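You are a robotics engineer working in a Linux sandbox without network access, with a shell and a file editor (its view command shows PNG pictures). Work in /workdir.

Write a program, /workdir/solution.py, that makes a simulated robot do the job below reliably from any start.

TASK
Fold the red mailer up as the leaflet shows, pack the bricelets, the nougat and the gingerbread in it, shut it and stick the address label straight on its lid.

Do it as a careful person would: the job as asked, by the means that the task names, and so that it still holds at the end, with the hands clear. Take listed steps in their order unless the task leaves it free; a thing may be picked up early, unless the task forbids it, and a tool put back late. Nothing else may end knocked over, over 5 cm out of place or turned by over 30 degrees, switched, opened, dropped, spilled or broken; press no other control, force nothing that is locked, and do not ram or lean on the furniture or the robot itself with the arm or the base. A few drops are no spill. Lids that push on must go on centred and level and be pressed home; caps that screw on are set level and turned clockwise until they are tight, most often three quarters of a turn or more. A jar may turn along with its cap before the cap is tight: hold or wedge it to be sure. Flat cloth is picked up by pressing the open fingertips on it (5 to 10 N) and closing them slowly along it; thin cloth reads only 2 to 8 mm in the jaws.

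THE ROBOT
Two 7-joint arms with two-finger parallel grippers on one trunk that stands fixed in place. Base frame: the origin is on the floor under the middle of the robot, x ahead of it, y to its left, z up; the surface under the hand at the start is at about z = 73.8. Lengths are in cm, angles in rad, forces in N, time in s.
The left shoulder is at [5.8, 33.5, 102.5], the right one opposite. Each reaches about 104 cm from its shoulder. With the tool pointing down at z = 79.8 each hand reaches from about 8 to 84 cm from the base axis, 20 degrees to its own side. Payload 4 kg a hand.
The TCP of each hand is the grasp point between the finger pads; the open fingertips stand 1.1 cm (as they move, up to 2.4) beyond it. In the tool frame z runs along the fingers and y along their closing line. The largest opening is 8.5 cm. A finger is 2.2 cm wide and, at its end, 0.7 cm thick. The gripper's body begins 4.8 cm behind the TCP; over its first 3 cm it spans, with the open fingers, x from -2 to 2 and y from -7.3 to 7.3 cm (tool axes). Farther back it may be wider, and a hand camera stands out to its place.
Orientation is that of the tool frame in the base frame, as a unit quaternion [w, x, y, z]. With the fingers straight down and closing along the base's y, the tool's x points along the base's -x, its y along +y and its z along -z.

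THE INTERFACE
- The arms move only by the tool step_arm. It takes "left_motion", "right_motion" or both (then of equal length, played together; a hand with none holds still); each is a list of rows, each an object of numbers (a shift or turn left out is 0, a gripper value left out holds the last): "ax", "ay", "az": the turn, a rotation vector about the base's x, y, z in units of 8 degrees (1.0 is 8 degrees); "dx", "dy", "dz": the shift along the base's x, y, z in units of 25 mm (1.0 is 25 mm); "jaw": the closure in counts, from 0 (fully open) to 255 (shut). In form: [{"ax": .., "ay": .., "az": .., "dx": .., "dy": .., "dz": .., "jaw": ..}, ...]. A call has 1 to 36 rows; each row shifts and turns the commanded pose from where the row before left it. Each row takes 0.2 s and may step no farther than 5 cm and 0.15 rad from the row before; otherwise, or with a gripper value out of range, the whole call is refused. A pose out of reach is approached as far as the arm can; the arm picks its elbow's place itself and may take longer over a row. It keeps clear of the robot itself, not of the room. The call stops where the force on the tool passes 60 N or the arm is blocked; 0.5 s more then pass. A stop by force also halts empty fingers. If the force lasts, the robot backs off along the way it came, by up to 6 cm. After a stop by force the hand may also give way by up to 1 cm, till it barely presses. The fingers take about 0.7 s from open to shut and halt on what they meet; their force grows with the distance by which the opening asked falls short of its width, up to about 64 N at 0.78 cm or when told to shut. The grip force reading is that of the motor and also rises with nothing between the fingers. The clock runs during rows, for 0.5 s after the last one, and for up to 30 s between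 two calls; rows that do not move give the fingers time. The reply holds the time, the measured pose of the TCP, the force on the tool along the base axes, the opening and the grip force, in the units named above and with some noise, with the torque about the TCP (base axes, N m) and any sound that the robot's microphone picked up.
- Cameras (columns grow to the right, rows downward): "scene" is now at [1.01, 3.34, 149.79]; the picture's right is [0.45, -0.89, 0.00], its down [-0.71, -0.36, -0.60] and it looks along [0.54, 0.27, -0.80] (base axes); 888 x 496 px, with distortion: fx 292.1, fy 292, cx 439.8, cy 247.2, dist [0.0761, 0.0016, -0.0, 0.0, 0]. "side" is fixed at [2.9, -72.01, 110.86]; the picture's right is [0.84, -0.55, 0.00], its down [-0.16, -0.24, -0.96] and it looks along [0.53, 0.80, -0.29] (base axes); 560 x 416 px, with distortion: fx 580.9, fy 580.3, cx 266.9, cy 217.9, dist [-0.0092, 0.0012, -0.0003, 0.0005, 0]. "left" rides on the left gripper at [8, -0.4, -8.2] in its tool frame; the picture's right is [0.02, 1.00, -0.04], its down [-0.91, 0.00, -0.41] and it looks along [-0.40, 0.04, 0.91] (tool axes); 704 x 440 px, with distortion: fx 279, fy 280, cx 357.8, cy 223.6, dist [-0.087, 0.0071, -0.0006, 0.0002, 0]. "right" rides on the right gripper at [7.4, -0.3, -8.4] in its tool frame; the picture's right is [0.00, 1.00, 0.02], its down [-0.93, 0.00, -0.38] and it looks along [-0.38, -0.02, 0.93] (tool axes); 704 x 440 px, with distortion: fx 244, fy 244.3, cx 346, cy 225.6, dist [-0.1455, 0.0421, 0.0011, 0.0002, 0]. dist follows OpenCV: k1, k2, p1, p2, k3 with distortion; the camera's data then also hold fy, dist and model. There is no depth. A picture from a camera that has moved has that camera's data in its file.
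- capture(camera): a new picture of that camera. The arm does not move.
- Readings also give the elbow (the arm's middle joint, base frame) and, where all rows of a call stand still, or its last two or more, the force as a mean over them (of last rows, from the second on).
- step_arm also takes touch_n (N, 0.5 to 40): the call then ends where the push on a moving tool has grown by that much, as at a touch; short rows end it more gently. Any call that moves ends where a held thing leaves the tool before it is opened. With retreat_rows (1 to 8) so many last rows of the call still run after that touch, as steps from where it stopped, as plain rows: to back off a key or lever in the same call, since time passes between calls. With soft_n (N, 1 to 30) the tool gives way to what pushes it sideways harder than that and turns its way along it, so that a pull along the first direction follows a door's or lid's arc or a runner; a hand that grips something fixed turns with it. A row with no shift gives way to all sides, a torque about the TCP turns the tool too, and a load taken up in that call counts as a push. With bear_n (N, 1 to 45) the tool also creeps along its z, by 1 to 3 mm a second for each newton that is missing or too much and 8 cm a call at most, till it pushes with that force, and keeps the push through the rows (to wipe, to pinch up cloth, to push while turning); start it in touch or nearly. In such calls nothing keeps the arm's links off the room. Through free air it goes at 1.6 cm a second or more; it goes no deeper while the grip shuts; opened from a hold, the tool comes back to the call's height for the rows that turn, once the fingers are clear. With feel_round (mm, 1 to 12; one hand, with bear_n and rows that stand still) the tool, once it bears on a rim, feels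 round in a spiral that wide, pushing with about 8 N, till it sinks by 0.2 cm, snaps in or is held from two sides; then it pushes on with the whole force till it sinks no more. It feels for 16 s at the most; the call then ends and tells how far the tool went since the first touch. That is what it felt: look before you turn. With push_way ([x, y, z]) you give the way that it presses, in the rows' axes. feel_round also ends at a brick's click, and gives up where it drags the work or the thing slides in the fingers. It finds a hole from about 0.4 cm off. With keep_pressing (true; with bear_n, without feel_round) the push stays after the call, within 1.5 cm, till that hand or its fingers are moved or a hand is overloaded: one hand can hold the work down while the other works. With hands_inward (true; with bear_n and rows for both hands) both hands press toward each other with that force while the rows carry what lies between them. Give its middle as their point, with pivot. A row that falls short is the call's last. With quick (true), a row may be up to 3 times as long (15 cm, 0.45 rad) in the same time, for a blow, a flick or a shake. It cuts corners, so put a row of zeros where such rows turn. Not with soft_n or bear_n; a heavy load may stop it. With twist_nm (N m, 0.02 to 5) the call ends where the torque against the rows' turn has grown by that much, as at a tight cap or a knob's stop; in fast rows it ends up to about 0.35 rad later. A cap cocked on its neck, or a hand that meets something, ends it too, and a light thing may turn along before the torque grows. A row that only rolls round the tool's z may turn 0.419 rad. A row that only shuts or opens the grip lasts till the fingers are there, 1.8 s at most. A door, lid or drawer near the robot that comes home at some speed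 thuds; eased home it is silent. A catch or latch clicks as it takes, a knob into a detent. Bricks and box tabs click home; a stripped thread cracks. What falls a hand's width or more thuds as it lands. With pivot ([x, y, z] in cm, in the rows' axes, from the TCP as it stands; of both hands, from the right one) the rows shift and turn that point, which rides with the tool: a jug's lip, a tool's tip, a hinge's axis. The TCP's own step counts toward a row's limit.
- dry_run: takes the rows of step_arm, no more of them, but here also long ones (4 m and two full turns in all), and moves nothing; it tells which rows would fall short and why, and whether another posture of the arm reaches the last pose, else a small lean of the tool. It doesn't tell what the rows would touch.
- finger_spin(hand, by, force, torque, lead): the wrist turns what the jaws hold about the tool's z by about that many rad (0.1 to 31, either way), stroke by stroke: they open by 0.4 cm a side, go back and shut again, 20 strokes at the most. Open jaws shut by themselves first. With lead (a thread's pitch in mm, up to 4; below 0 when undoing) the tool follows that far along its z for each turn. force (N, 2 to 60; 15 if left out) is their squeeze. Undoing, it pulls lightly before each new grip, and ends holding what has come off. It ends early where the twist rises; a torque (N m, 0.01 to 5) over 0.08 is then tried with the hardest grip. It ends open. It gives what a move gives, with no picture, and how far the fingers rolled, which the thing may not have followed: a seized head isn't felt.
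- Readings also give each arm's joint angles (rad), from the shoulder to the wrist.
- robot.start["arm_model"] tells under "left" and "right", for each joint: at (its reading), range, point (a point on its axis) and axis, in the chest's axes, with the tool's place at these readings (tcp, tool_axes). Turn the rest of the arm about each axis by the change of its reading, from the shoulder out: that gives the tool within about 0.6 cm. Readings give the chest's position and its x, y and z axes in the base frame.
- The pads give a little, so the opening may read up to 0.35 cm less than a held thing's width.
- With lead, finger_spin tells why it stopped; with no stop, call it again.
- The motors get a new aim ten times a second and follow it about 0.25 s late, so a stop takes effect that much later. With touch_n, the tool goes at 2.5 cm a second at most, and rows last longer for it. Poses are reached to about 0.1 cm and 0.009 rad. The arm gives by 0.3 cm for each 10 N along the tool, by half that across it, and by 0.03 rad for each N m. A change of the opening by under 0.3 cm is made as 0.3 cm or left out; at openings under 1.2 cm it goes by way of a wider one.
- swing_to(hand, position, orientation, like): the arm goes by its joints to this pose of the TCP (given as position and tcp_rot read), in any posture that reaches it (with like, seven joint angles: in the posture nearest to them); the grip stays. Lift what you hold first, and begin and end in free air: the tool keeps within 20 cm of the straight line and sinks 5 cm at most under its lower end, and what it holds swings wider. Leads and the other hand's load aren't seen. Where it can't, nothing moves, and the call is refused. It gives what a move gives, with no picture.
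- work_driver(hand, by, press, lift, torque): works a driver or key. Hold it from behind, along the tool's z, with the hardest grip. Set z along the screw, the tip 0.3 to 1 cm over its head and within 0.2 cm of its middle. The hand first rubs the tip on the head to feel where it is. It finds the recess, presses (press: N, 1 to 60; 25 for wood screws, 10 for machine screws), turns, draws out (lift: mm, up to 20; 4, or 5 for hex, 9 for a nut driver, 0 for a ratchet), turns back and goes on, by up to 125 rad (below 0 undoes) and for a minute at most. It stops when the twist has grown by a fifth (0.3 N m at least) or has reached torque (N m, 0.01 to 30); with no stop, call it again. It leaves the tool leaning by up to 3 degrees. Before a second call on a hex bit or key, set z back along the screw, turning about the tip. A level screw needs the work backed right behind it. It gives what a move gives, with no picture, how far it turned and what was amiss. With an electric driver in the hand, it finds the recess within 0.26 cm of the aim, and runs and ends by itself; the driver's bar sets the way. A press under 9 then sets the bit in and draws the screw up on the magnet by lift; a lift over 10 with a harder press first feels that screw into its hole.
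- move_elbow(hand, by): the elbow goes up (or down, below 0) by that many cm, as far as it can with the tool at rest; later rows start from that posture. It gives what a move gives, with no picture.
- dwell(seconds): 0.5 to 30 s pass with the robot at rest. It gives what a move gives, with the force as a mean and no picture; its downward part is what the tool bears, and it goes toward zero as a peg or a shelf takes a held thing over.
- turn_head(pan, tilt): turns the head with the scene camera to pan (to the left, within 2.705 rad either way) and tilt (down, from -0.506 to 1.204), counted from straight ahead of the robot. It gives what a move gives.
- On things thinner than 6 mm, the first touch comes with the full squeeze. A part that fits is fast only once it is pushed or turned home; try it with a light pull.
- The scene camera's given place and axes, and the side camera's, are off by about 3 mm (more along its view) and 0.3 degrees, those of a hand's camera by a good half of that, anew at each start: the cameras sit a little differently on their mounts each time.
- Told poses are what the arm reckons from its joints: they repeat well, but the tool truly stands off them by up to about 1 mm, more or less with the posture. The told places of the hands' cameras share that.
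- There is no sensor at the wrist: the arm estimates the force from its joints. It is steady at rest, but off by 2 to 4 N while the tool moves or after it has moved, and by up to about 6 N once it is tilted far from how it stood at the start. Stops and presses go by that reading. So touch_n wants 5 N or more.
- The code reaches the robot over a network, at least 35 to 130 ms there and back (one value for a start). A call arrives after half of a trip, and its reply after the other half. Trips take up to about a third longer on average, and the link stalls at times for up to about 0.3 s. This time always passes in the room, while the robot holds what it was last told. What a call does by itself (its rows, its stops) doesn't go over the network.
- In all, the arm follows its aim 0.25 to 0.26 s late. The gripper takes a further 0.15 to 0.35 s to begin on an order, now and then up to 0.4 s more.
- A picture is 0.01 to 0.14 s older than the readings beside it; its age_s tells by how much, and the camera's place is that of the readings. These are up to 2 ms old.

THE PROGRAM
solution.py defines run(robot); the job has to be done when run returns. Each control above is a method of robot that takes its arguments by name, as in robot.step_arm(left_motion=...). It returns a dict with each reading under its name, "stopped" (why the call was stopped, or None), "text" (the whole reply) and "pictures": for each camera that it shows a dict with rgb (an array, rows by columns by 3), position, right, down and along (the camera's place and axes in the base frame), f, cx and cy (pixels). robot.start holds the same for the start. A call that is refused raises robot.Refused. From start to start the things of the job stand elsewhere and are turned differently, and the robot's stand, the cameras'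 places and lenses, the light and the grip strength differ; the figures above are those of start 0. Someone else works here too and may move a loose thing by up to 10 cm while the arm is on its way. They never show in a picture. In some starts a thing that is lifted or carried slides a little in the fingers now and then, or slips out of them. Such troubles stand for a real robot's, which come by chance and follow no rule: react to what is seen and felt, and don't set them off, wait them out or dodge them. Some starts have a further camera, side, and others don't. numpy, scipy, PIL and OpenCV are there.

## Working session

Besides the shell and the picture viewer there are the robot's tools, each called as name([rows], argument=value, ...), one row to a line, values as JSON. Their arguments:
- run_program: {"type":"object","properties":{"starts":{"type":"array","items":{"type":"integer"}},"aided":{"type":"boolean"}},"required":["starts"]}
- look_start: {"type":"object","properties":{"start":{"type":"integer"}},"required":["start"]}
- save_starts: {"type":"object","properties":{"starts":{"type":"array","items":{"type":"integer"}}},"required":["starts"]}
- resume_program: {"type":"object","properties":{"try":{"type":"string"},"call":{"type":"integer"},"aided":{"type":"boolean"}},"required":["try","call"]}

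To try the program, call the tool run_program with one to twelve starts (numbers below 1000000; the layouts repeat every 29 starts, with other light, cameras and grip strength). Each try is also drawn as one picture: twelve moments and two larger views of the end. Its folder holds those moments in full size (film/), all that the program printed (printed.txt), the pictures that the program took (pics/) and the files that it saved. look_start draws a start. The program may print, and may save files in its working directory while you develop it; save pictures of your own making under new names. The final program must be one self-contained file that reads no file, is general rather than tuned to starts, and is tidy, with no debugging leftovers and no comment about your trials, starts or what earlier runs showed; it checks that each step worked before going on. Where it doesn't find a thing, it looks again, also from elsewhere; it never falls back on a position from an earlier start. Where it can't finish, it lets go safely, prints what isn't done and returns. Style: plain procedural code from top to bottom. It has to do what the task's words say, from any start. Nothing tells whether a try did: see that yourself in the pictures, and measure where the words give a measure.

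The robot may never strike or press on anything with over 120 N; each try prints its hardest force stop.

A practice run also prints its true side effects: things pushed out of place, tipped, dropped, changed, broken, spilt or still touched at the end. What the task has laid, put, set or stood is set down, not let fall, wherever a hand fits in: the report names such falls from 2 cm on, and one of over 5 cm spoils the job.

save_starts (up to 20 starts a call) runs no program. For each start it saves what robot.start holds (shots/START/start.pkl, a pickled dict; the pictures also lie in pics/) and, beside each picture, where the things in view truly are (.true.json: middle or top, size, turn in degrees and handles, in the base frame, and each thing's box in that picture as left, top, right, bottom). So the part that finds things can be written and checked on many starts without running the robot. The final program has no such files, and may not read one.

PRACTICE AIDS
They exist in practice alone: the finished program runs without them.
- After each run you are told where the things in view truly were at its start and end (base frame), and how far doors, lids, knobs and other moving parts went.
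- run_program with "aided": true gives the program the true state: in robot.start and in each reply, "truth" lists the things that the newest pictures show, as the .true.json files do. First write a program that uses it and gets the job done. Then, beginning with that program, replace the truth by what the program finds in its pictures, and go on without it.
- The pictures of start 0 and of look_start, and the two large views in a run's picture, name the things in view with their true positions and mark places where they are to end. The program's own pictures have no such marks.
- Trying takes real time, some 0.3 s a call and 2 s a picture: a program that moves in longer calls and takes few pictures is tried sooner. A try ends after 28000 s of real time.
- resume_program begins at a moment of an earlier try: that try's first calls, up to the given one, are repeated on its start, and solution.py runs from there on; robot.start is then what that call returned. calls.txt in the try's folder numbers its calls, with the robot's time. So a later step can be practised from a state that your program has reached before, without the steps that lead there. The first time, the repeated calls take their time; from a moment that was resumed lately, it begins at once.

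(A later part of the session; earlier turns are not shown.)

```bash
cd /workdir && ls && ls src dev && wc -l src/*.py
```

```text
dev
pics
runs
shots
solution.py
src
start0
v
dev:
B
L
ed.py
fake.py
fake2.py
h.py
lg
lib0.py
lib1.py
lib2.py
mk
mont.py
rect.py
run.py
st1.py
st2.py
st3.py
summ.py

src:
a_base.py
b_vision.py
c_find.py
d_prep.py
e_cartons.py
f_fold.py
g_lid.py
h_label.py
y_run.py
z_dev.py
  223 src/a_base.py
  272 src/b_vision.py
  102 src/c_find.py
  156 src/d_prep.py
   80 src/e_cartons.py
  288 src/f_fold.py
  124 src/g_lid.py
   66 src/h_label.py
   41 src/y_run.py
   70 src/z_dev.py
 1422 total
```

```bash
cd /workdir && cat src/a_base.py && cat dev/mk dev/lg dev/ed.py
```

```text
"""Folds the red mailer, packs three cartons into it, shuts it and labels it.

Lengths are in cm and angles in degrees. Most motions are written in the frame of the thing in
work: u to its right, v away from the robot, z up. A side is -1 for left and 1 for right, and names
the hand on that side as well. A waypoint is (TCP position, tool axes, jaw opening) in the base frame.
"""
from types import SimpleNamespace

import cv2
import numpy as np
from scipy.ndimage import gaussian_filter1d, map_coordinates
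from scipy.spatial.transform import Rotation

X, Y, UP = np.eye(3)
LEFT, RIGHT = SIDES = (-1, 1)
HAND = {LEFT: "left", RIGHT: "right"}
OPEN = 8.5
CARD = 0.19
ELBOW_OUT = [-0.6, 0.55, -1.25, 1.45, 0.5, 1.5, 2.5]

state = SimpleNamespace()


class Trouble(Exception):
    """A step did not work."""


# ---------------------------------------------------------------- geometry

def vec(*values):
    return np.array(values, float)


def unit(v):
    return np.asarray(v, float) / np.linalg.norm(v, axis=-1, keepdims=True)


def sin(angle):
    return np.sin(np.radians(angle))


def cos(angle):
    return np.cos(np.radians(angle))


def bearing(v):
    return np.degrees(np.arctan2(v[1], v[0]))


def wrap(angle, period=360):
    return (angle + period / 2) % period - period / 2


def span(first, last, step):
    return np.linspace(first, last, int(np.ceil(abs(last - first) / step)) + 1)


def turn(axis, angle):
    return cv2.Rodrigues(unit(axis) * np.radians(angle))[0]


def frame(z, x):
    z = unit(z)
    x = unit(vec(*x) - z * (z @ x))
    return np.stack([x, np.cross(z, x), z], 1)


def down(camera, lean_u=0.0, lean_v=0.0):
    """Tool axes pointing down, the camera at that angle from +v toward +u, the wrist leaning by these slopes."""
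    return frame((-lean_u, -lean_v, -1), (sin(camera), cos(camera), 0))


def finger_length(opening):
    """How far the fingertips stand beyond the TCP."""
    return np.sqrt(5.75 ** 2 - (opening / 2 - 0.57) ** 2) - 3.3


def work_at(place):
    """Makes a thing's place the frame of the motions that follow."""
    state.origin = vec(place["x"], place["y"], place["z"])
    state.axes = turn(UP, place["yaw"])


def at(point, tool, opening=0.0, finger=0):
    """The waypoint that puts the fingertips at a point; with finger +-1, the inner edge of that fingertip."""
    tcp = vec(*point) - tool[:, 2] * finger_length(opening) - finger * tool[:, 1] * opening / 2
    return state.origin + state.axes @ tcp, state.axes @ tool, opening


# ---------------------------------------------------------------- motion

def read(reply):
    state.readings.update(reply)
    return reply


def pose(side):
    w, x, y, z = state.readings[HAND[side] + "_tcp_rot"]
    return vec(*state.readings[HAND[side] + "_position"]), Rotation.from_quat([x, y, z, w]).as_matrix()


def gap(side):
    return state.readings[HAND[side] + "_finger_gap"]


def force(side):
    return vec(*state.readings[HAND[side] + "_contact_force"])


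def shoulder(side):
    return vec(*state.readings["chest position"]) + vec(5.8, -side * 33.5, 0)


def leeway(side, waypoint):
    """How far the wrist stays within the arm's reach."""
    distance = np.linalg.norm(waypoint[0] - 31 * waypoint[1][:, 2] - shoulder(side))
    return min(distance - 25, 73 - distance)


def fingertips(side):
    tcp, tool = pose(side)
    return state.axes.T @ (tcp + tool[:, 2] * finger_length(gap(side)) - state.origin)


def here(side, shift=(0, 0, 0), opening=None):
    tcp, tool, asked = state.aim[side]
    return tcp + state.axes @ vec(*shift), tool, asked if opening is None else opening


def wait(seconds):
    read(state.robot.dwell(seconds=seconds))


def turn_between(a, b):
    return Rotation.from_matrix(b[1] @ a[1].T).as_rotvec()


def blend(side, a, b, part):
    """A waypoint between two others; the wrist rolls the way round that its joint range allows."""
    leans, rolls = [], []
    for _, tool, _ in (a, b):
        across = np.cross(-UP, tool[:, 2])
        size = np.linalg.norm(across)
        leans.append(across / max(size, 1e-9) * np.arctan2(size, -tool[2, 2]))
        roll = bearing(cv2.Rodrigues(-leans[-1])[0] @ tool[:, 0])
        rolls.append(wrap(roll - 45 * side) + 45 * side)
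    roll = rolls[0] + (rolls[1] - rolls[0]) * part
    lean = cv2.Rodrigues(leans[0] + (leans[1] - leans[0]) * part)[0]
    return a[0] + (b[0] - a[0]) * part, lean @ frame(-UP, (cos(roll), sin(roll), 0)), a[2] + (b[2] - a[2]) * part


def row(a, b):
    values = [*(b[0] - a[0]) / 2.5, *np.degrees(turn_between(a, b)) / 8, np.clip(255 * (1 - b[2] / OPEN), 0, 255)]
    return dict(zip(("dx", "dy", "dz", "ax", "ay", "az", "jaw"), map(float, values)))


def move(paths, step=4.0, turn_step=0.13, **options):
    """Leads one or both hands through their waypoints. Tells whether a touch ended it."""
    ways = {side: [state.aim[side]] for side in paths}
    for goals in zip(*paths.values()):
        count = 1
        for side, goal in zip(paths, goals):
            last = ways[side][-1]
            rates = [turn_between(blend(side, last, goal, f), blend(side, last, goal, f + 0.1)) for f in (0, 0.45, 0.9)]
            count = max(count, np.linalg.norm(goal[0] - last[0]) / step,
                        10 * np.linalg.norm(rates, axis=1).max() / turn_step)
        for side, goal in zip(paths, goals):
            last = ways[side][-1]
            ways[side] += [blend(side, last, goal, f) for f in span(0, 1, 1 / count)[1:]]
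    done, total = 0, len(ways[next(iter(paths))]) - 1
    while done < total:
        count = min(36, total - done)
        rows = {}
        for side, way in ways.items():
            points = [state.aim[side]] + way[done + 1:done + 1 + count]
            rows[HAND[side] + "_motion"] = [row(a, b) for a, b in zip(points, points[1:])]
        reply = read(state.robot.step_arm(**rows, **options))
        stop, short = reply["stopped"], "out of reach" in reply["text"]
        if stop:
            count = min([count] + [int(word) for word in stop.split() if word.isdigit()][:1])
        done += max(count, 1)
        for side, way in ways.items():
            tcp, tool, opening = way[done]
            if stop or short:
                tcp, tool = pose(side)
            elif np.linalg.norm(force(side)) < 4:
                tcp = (tcp + pose(side)[0]) / 2
            state.aim[side] = tcp, tool, opening
        if short:
            raise Trouble("a pose is out of reach")
        if stop and "left the tool" not in stop:
            if "touch_n" in options:
                return True
            raise Trouble("the arm was " + stop)
    return False


def go(side, *way, **options):
    return move({side: way}, **options)


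def press(side, newtons):
    """Lowers a hand that is about to touch until it bears with that force."""
    for _ in range(5):
        missing = newtons - force(side)[2]
        if missing < 3:
            return
        go(side, here(side, (0, 0, -missing / 30)), step=0.5)
    raise Trouble("the hand finds nothing to press on")


def swing(side, waypoint, **options):
    """Goes to a waypoint by the joints."""
    x, y, z, w = map(float, Rotation.from_matrix(waypoint[1]).as_quat())
    read(state.robot.swing_to(hand=HAND[side], position=waypoint[0].tolist(), orientation=[w, x, y, z], **options))
    state.aim[side] = (*pose(side), state.aim[side][2])


def home(side):
    """Where a hand hides nothing on the table from the head's camera."""
    return vec(50, -side * 30, state.table + 32), frame(-UP, -X), OPEN


#!/usr/bin/env python3
"""dev/mk [final | TO | TRY FROM [TO]] : builds solution.py"""
import sys,glob,re,base64,zlib,pickle
a=sys.argv[1:]; s=''.join(open(f).read() for f in sorted(glob.glob('/workdir/src/[a-y]_*.py')) if not(a==['final'] and '/x_' in f))
if a!=['final']:
    st,fr,to=None,0,99
    if len(a)==1: to=int(a[0])
    elif a:
        fr=int(a[1]); to=int(a[2]) if len(a)>2 else 99; d=glob.glob(f'/workdir/runs/{a[0]}')[0]; b=open(f'{d}/state{fr}.pkl','rb').read(); st=base64.b64encode(zlib.compress(b)); print('resume',d.split('/')[-1],'call',pickle.loads(b)['n'])
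    names=list(dict.fromkeys(re.findall(r'^        \("[^"]+", (\w+)',open('/workdir/src/y_run.py').read(),re.M)))
    s+=f'\n_STATE={st!r}\n_FROM,_TO,_STEPS={fr},{to},{names}\n'+open('/workdir/src/z_dev.py').read()
open('/workdir/solution.py','w').write(s); compile(s,'solution.py','exec')
#!/bin/bash
# dev/lg RUN START STEPFROM [pattern] : log from that step on
f=$(ls -d /workdir/runs/*$1_start$2)/log.txt
sed -n "/^STEP $3 /,\$p" $f | grep -v '^  \|^$\|Traceback\|let_go' | grep -E "${4:-.}" | sed -E 's/\[[-0-9., ]{40,}\]//g; s/ t0 / /; s/-0([ )])/0\1/g' | cut -c1-${W:-165}
def sub(f,*pairs):
    import glob
    f=glob.glob(f'/workdir/src/{f}_*.py')[0] if len(f)==1 else f
    s=open(f).read()
    for a,b in pairs:
        assert a in s,(f,a)
        s=s.replace(a,b)
    open(f,'w').write(s)
def put(f,name,text):
    """replace the top-level function `name` by text"""
    import glob,re
    f=glob.glob(f'/workdir/src/{f}_*.py')[0]; s=open(f).read()
    m=re.search(r'^def '+name+r'\(.*?(?=^[^\s)]|\Z)',s,re.M|re.S); assert m,name
    open(f,'w').write(s[:m.start()]+(text.strip('\n')+'\n\n\n' if text.strip() else '')+s[m.end():])
```

```bash
cd /workdir && cat src/b_vision.py src/c_find.py
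```

```text
# ---------------------------------------------------------------- seeing

def robot_spheres():
    """Spheres (x, y, z, radius) that cover both arms."""
    spheres = []
    for side in SIDES:
        tcp, tool = pose(side)
        half, tip = gap(side) / 2, finger_length(gap(side))
        parts = [(0, 0, -7, 3.2), (0, 0, -11, 4.6), (-3.5, 0, -10.3, 3.5), (8.4, 0, -10, 3), (5, 0, -16, 6.3)]
        parts += [(0, 0, z, 5.3) for z in span(-16, -31, 4)]
        for k in (-1, 1):
            parts += [(0, k * (half + 0.6), tip - back, 1.5) for back in (0.8, 2, 3.2)]
            parts += [(0, k * (half + 1.6), tip - 5.2, 2.6), (0, k * (4 + half / 5), -6.3, 3.1)]
        spheres += [(*(tcp + tool @ part[:3]), part[3]) for part in np.array(parts)]
        elbow = vec(*state.readings[HAND[side] + "_elbow"])
        for end in (tcp - 31 * tool[:, 2], shoulder(side)):
            spheres += [(*point, 6) for point in np.linspace(elbow, end, 10)]
    return np.array(spheres)


def look(*cameras):
    """New pictures, each with its camera's name and the arms' places."""
    views = []
    for camera in cameras:
        name = HAND.get(camera, camera)
        view = dict(state.robot.capture(camera=name)["pictures"][name])
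        view.update(name=name, rgb=np.asarray(view["rgb"], np.float32), spheres=robot_spheres())
        views.append(view)
    return views


def camera_pose(view, mounts):
    """The camera's place and axes, corrected for how it sits on its mount."""
    error = vec(*[mounts.get((view["name"], k), 0) for k in range(6)])
    axes = unit([view["right"], view["down"], view["along"]]).T
    return vec(*view["position"]) + axes @ error[:3], axes @ cv2.Rodrigues(np.radians(error[3:]))[0]


def sample(view, image, points):
    """An image's values at points of the camera frame, and whether they lie inside the picture."""
    depth = np.maximum(points[..., 2], 1e-3)
    x, y = points[..., 0] / depth, points[..., 1] / depth
    k1, k2, p1, p2, k3 = view.get("dist", np.zeros(5))
    r = np.minimum(x * x + y * y, 9)
    gain = 1 + r * (k1 + r * (k2 + r * k3))
    column = view["cx"] + view["f"] * (x * gain + 2 * p1 * x * y + p2 * (r + 2 * x * x))
    line = view["cy"] + view.get("fy", view["f"]) * (y * gain + p1 * (r + 2 * y * y) + 2 * p2 * x * y)
    inside = (r < 3) & (1 + r * (3 * k1 + r * (5 * k2 + r * 7 * k3)) > 0.2)
    inside &= (column > 1) & (column < image.shape[1] - 2) & (line > 1) & (line < image.shape[0] - 2)
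    return map_coordinates(image, [line, column], order=1, mode="nearest"), inside


def hidden(view, points):
    """Whether an arm stands before these points of the camera frame."""
    eye, axes = camera_pose(view, state.mounts)
    centres, radii = (view["spheres"][:, :3] - eye) @ axes, view["spheres"][:, 3]
    tangents = (centres ** 2).sum(1) - radii ** 2
    along = unit(points) @ centres.T
    nearer = along - radii < np.linalg.norm(points, axis=-1, keepdims=True)
    return ((tangents > 4) & (along > 0) & (along ** 2 > tangents) & nearer).any(-1)


def seen_at(view, image, points):
    """An image's values at points of the base frame; zero where the camera cannot see them."""
    eye, axes = camera_pose(view, state.mounts)
    points = (points - eye) @ axes
    values, inside = sample(view, image, points)
    return values * (inside & ~hidden(view, points))


def edges_in(view, polygons, mounts):
    """The polygons' edges in the camera frame: starts, ends, and inward normals of their planes of sight."""
    eye, axes = camera_pose(view, mounts)
    starts = (np.vstack(polygons) - eye) @ axes
    ends = (np.vstack([part for p in polygons for part in (p[1:], p[:1])]) - eye) @ axes
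    middles = (np.repeat([p.mean(0) for p in polygons], [len(p) for p in polygons], 0) - eye) @ axes
    normals = unit(np.cross(starts, ends))
    return starts, ends, normals * np.sign((normals * middles).sum(1, keepdims=True))


def covered(points, polygons, normals):
    """Whether the lines of sight through these points meet one of the convex polygons."""
    within = normals @ points.T > 0
    return np.any([part.all(0) for part in np.split(within, np.cumsum([len(p) for p in polygons])[:-1])], 0)


def match_area(views, colour, shape, guesses, spread, reach):
    """Moves a shape until it covers most of its colour and least of anything else."""
    middle = np.vstack(shape(guesses[0])).mean(0)
    grid = np.stack(np.meshgrid(*[np.linspace(-reach, reach, 81)] * 2), -1).reshape(-1, 2)
    samples = []
    for view in views:
        eye, axes = camera_pose(view, state.mounts)
        centre = (middle - eye) @ axes
        points = centre + grid @ frame(centre, (1, 0.4, 0))[:, :2].T
        values, inside = sample(view, colour(view), points)
        inside &= ~hidden(view, 1.5 * points)
        samples.append((points[inside], values[inside]))

    def worth(place, guess):
        polygons = shape(place)
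        total = -sum(((place[key] - guess[key]) / spread[key]) ** 2 for key in spread)
        for view, (points, values) in zip(views, samples):
            total += values[covered(points, polygons, edges_in(view, polygons, state.mounts)[2])].sum()
        return total

    results = []
    for guess in sorted(guesses, key=lambda g: -worth(g, g))[:3]:
        place, best = guess, worth(guess, guess)
        for size in (1, 1, 0.5, 0.5, 0.25, 0.25, 0.12):
            for key in spread:
                for sign in (-1, 1):
                    while True:
                        trial = {**place, key: place[key] + sign * size * spread[key]}
                        value = worth(trial, guess)
                        if value <= best:
                            break
                        place, best = trial, value
        results.append((best, place))
    return max(results, key=lambda result: result[0])[1]


def outline_offsets(view, image, polygons, mounts, reach):
    """Points along a shape's outline (edge, part of it, outward direction), and how far outside them its colour ends."""
    starts, ends, normals = edges_in(view, polygons, mounts)
    counts = np.ceil(np.linalg.norm(ends - starts, axis=1) / 0.7).astype(int)
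    edge = np.repeat(np.arange(len(counts)), counts)
    part = np.concatenate([(np.arange(n) + 0.5) / n for n in counts])[:, None]
    points, outward = starts[edge] + part * (ends - starts)[edge], -normals[edge]
    free = covered(points - 0.4 * outward, polygons, normals) & sample(view, image, points)[1]
    for away in (0.1, 0.7):
        free &= ~covered(points + away * outward, polygons, normals) & ~hidden(view, points + away * outward)
    points, outward = points[free], outward[free]
    steps = span(-reach - 0.5, reach + 0.5, 0.05)
    profiles, inside = sample(view, image, points[:, None] + steps[:, None] * outward[:, None])
    falls = np.maximum(-gaussian_filter1d(profiles, 2, order=1), 0) * inside
    peaks = steps[np.argmax(falls / (1 + (steps / reach) ** 2), 1)]
    falls = falls * (abs(steps - peaks[:, None]) < 0.45)
    offsets = falls @ steps / (falls.sum(1) + 1e-9)
    return edge[free], part[free], outward, np.where(falls.sum(1) > 0.6, offsets, np.inf)


def match_outline(views, colour, shape, guess, spread, reaches=(1.5, 1.0, 0.6, 0.4)):
    """Lays a shape's outline exactly on its colour's edges. 'fit' is the share of the outline found there."""
    images = [colour(view) for view in views]
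    place, keys = dict(guess), list(spread)
    for reach in reaches:
        trials = [place] + [{**place, key: place[key] + 0.01 * spread[key]} for key in keys]
        shapes = [shape(trial) for trial in trials]
        slopes, offsets = [], []
        for view, image in zip(views, images):
            edge, part, outward, offset = outline_offsets(view, image, shapes[0], {**state.mounts, **place}, reach)
            edges = [edges_in(view, polygons, {**state.mounts, **trial}) for trial, polygons in zip(trials, shapes)]
            moved = np.array([((a + part * (b - a)) * outward).sum(1) for a, b in ((e[0][edge], e[1][edge]) for e in edges)])
            slopes.append(100 * (moved[1:] - moved[0]).T)
            offsets.append(offset)
        slopes, offsets = np.vstack(slopes), np.concatenate(offsets)
        count = len(offsets)
        slopes, offsets = slopes[np.isfinite(offsets)], offsets[np.isfinite(offsets)]
        strayed = vec(*[(place[key] - guess[key]) / spread[key] for key in keys])
        change = np.zeros(len(keys))
        for _ in range(6):
            weights = 10 / (1 + ((offsets - slopes @ change) / (0.6 * reach)) ** 2) ** 2
            change = np.linalg.solve((slopes.T * weights) @ slopes + np.eye(len(keys)), (slopes.T * weights) @ offsets - strayed)
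        place.update({key: place[key] + step * spread[key] for key, step in zip(keys, change)})
        place["fit"] = (abs(offsets - slopes @ change) < 0.3).sum() / max(count, 20)
    return place


def placed(place, points):
    return np.asarray(points, float) @ turn(UP, place["yaw"]).T + vec(place["x"], place["y"], place["z"])


def rectangle(place):
    u, v = place["length"] / 2, place["width"] / 2
    return [placed(place, [(-u, -v, 0), (u, -v, 0), (u, v, 0), (-u, v, 0)])]


def level(z):
    """A half-centimetre grid of points over the table, at height z."""
    return np.stack(np.meshgrid(span(15, 95, 0.5), span(-70, 70, 0.5), [z]), -1)[:, :, 0]


def densest(points, values, size):
    """The point of such a grid with the highest values round it."""
    x, y, z = points.reshape(-1, 3)[np.argmax(cv2.GaussianBlur(values.astype(np.float32), (0, 0), 2 * size))]
    return {"x": x, "y": y, "z": z}


def ratio(a, b, middle, width):
    """From -1 to 1 as a / b passes the middle value."""
    return np.clip(np.log((a + 3) / (b + 3) / middle) / width, -1, 1)


def channels(view):
    return cv2.split(cv2.GaussianBlur(view["rgb"], (0, 0), 0.6))


def red(view):
    r, g, _ = channels(view)
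    return ratio(r, g, 1.66, 0.25)


def green(view):
    r, g, b = channels(view)
    return np.minimum(ratio(g, r, 1.1, 0.15), ratio(g, b, 1.0, 0.1))


def blue(view):
    r, g, b = channels(view)
    return np.minimum(ratio(b, r, 1.2, 0.3), ratio(b, g, 1.02, 0.15))


def pale_at(place):
    """The colour of a pale rectangle: nearer in brightness to its inside than to what lies round it."""
    def pale(view):
        _, g, b = channels(view)
        corners = rectangle(place)[0]
        rim = np.vstack([np.linspace(a, b, 20) for a, b in zip(corners, np.roll(corners, 1, 0))]) - corners.mean(0)
        inner = seen_at(view, g + b, corners.mean(0) + 0.7 * rim)
        outer = seen_at(view, g + b, corners.mean(0) + rim + 3 * unit(rim))
        inner, outer = np.percentile(inner, 80) + 1, np.percentile(outer, 80) + 1
        return ratio(g + b, max(inner, 1.2 * outer) + outer, 0.5, 0.12)
    return pale


# ---------------------------------------------------------------- the mailer's shape

def across(*rows):
    """A symmetric outline from its right half."""
    return list(rows) + [(-u, v) for u, v in reversed(rows)]


def mailer_panels():
    """Each panel of the flat blank: the panel it hangs on, a point and the axis of its crease, its outline."""
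    panels = {
        "floor": (None, (0, 0), X, across((9.3, -5.85), (9.3, 5.85))),
        "front": ("floor", (0, -5.85), -X, across((9.07, -12.95), (9.07, -5.85))),
        "back": ("floor", (0, 5.85), X, across((9.07, 5.85), (9.07, 13.05))),
        "lid": ("back", (0, 13.05), X, across((8.5, 13.05), (8.5, 24.45))),
        "tuck": ("lid", (0, 24.45), X, across((8.05, 24.45), (8, 29.3), (7.45, 30.6), (6.1, 31.15))),
    }
    ear = [(9.07, 6.1), (14.45, 6.2), (14.45, 11.25), (11.9, 12.7), (9.07, 12.85)]
    wing = [(8.5, 13.3), (10.3, 13.65), (12.55, 15.15), (14.8, 18), (14.8, 21.7), (8.5, 24.1)]
    for side in SIDES:
        for name, parent, u, outline in (
                ("front ear", "front", 9.07, [(u, -v) for u, v in ear]),
                ("back ear", "back", 9.07, ear),
                ("wing", "lid", 8.5, wing),
                ("outer", "floor", 9.3, [(9.3, -5.85), (16.5, -5.85), (16.5, 5.85), (9.3, 5.85)]),
                ("top", ("outer", side), 16.5, [(16.5, -5.6), (17, -5.6), (17, 5.6), (16.5, 5.6)]),
                ("inner", ("top", side), 17, [(17, -5.6), (24, -5.25), (24, 5.25), (17, 5.6)])):
            panels[name, side] = (parent, (side * u, 0), -side * Y, [(side * a, b) for a, b in outline])
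    return {name: (parent, vec(*point, CARD / 2), axis, np.array([(*p, CARD / 2) for p in outline]))
            for name, (parent, point, axis, outline) in panels.items()}


PANELS = mailer_panels()


def mailer(place):
    """The panels' outlines in the base frame, for a place and the creases' angles."""
    poses = {None: (turn(UP, place["yaw"]), vec(place["x"], place["y"], place["z"]))}
    polygons = []
    for name, (parent, point, axis, outline) in PANELS.items():
        axes, origin = poses[parent]
        folded = axes @ turn(axis, place.get(name, 0))
        poses[name] = folded, origin + (axes - folded) @ point
        polygons.append(outline @ folded.T + poses[name][1])
    return polygons


# ---------------------------------------------------------------- finding things

CARTONS = {"bricelets": (12.5, 5.2), "nougat": (11.5, 4.0), "gingerbread": (10.0, 5.5)}
CARTON_HEIGHT = 1.6
FEEDER_HEIGHT = 7.5
BAND = 1.7


def local(place, points):
    """Base-frame points in a place's own frame."""
    return (np.asarray(points) - placed(place, (0, 0, 0))) @ turn(UP, place["yaw"])


def on_table(points):
    """Whether points lie over the table's free part, in front of the leaflet."""
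    points = local(state.edge, points)
    return (abs(points[..., 0]) < 54) & (points[..., 1] > 0) & (points[..., 1] < 44 + 6 * (abs(points[..., 0]) > 28))


def paleness(view, points):
    """How much brighter than the table round it each grid point is."""
    _, g, b = channels(view)
    bright = seen_at(view, (g + b) / 2, points)
    usable = on_table(points) & (bright > 0) & (seen_at(view, red(view), points) < -0.5)
    weight = usable.astype(np.float32)
    for _ in range(3):
        table = cv2.GaussianBlur(bright * weight, (0, 0), 16) / (cv2.GaussianBlur(weight, (0, 0), 16) + 1e-6) + 1
        weight = (usable & (abs(bright / table - 1) < 0.2)).astype(np.float32)
    return np.where(usable, bright / table - 1, 0)


def find_blank(view):
    points = level(state.table)
    spot = densest(points, np.maximum(seen_at(view, red(view), points), 0), 9)
    guesses = [{**spot, "x": spot["x"] + 5 * sin(yaw), "y": spot["y"] - 5 * cos(yaw), "yaw": yaw, **dict.fromkeys(PANELS, 0)}
               for yaw in range(-270, 90, 15)]
    spread = {"x": 3, "y": 3, "yaw": 10}
    return match_outline([view], red, mailer, match_area([view], red, mailer, guesses, spread, 40), {**spread, "z": 1})


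def find_edge(view, blank):
    """The table's front edge: the first long line before the mailer where the picture turns darker."""
    depths = span(8, 30, 0.25)
    grid = np.stack(np.meshgrid(-depths, span(-50, 50, 1), [0]), -1)[:, :, 0][..., [1, 0, 2]]
    image = sum(channels(view)) * (red(view) < -0.3)
    yaws = span(-105, -75, 0.5)
    falls = []
    for yaw in yaws:
        bright = seen_at(view, image, placed({**blank, "yaw": yaw}, grid))
        seen = (bright[:, :-3] > 0) & (bright[:, 3:] > 0)
        falls.append((ratio(bright[:, :-3], bright[:, 3:], 1, 0.2) * seen).sum(0) / (seen.sum(0) + 10))
    falls = np.array(falls)
    first = np.argmax(falls.max(0) > 0.6 * falls.max())
    best, depth = np.unravel_index(np.argmax(falls[:, first:first + 8]), falls[:, first:first + 8].shape)
    x, y, z = placed({**blank, "yaw": yaws[best]}, (0, 0.6 - depths[first + depth], 0))
    return {"x": x, "y": y, "z": z, "yaw": yaws[best], "fit": falls.max()}


def spot_carton(name, view):
    """A carton's rough place from one picture."""
    points = level(state.table + CARTON_HEIGHT)
    length, width = CARTONS[name]
    colour = {"nougat": green, "gingerbread": blue}.get(name)
    values = seen_at(view, colour(view), points) if colour else 3 * paleness(view, points)
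    apart = np.linalg.norm(local(state.label, points)[..., :2] - (0, 3), axis=-1) > 16
    guess = {**densest(points, np.clip(values, 0, 1) * on_table(points) * apart, 2.5), "length": length, "width": width}
    colour = colour or pale_at({**guess, "yaw": 0, "length": 6, "width": 6})
    guesses = [{**guess, "yaw": yaw} for yaw in range(0, 180, 15)]
    return measure_carton(name, view, match_area([view], colour, rectangle, guesses, {"x": 2, "y": 2, "yaw": 10}, 12))


def measure_carton(name, view, guess):
    colour = {"nougat": green, "gingerbread": blue}.get(name) or pale_at(guess)
    place = match_outline([view], colour, rectangle, guess, {"x": 1, "y": 1, "yaw": 10, "length": 0.8, "width": 0.4})
    a, b, c, d = rectangle(place)[0]
    filled = (seen_at(view, colour(view), np.linspace(np.linspace(a, b, 25), np.linspace(d, c, 25), 15)) > 0).mean()
    sized = np.allclose((place["length"], place["width"]), CARTONS[name], rtol=0.1, atol=1.2)
    return {**place, "fit": place["fit"] * (filled > 0.4) * sized}


def spot_label(view):
    """The label's white part, found with the red band and the dark feeder behind it."""
    points = level(state.table + FEEDER_HEIGHT)
    pale = np.clip(paleness(view, points), -0.5, 0.5).astype(np.float32)
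    redness = (seen_at(view, red(view), points) > 0).astype(np.float32)
    offsets = np.stack(np.meshgrid(span(-12, 12, 0.5), span(-12, 12, 0.5), [0]), -1)[:, :, 0]
    results = []
    for yaw in range(-180, 1, 6):
        u, v, _ = np.moveaxis(offsets @ turn(UP, yaw), -1, 0)
        white, band, feeder = [1.0 * ((abs(u) < 5) & (v > a) & (v < b)) for a, b in ((-3.7, 3.7), (3.7, 5.5), (5.5, 10))]
        scores = cv2.filter2D(pale, -1, white - feeder) + cv2.filter2D(redness, -1, 2 * band - feeder)
        results.append((scores.max(), yaw, *points.reshape(-1, 3)[np.argmax(scores)]))
    _, yaw, x, y, z = max(results)
    return measure_label([view], {"x": x, "y": y, "z": z, "yaw": yaw, "length": 10, "width": 9.1 - BAND})


def measure_label(views, guess):
    spread = {"x": 2, "y": 2, "yaw": 20}
    place = match_area(views, pale_at(guess), rectangle, [guess], spread, 12)
    return match_outline(views, pale_at(place), rectangle, place, {**spread, "z": 0.05, "length": 0.2, "width": 0.2})
```

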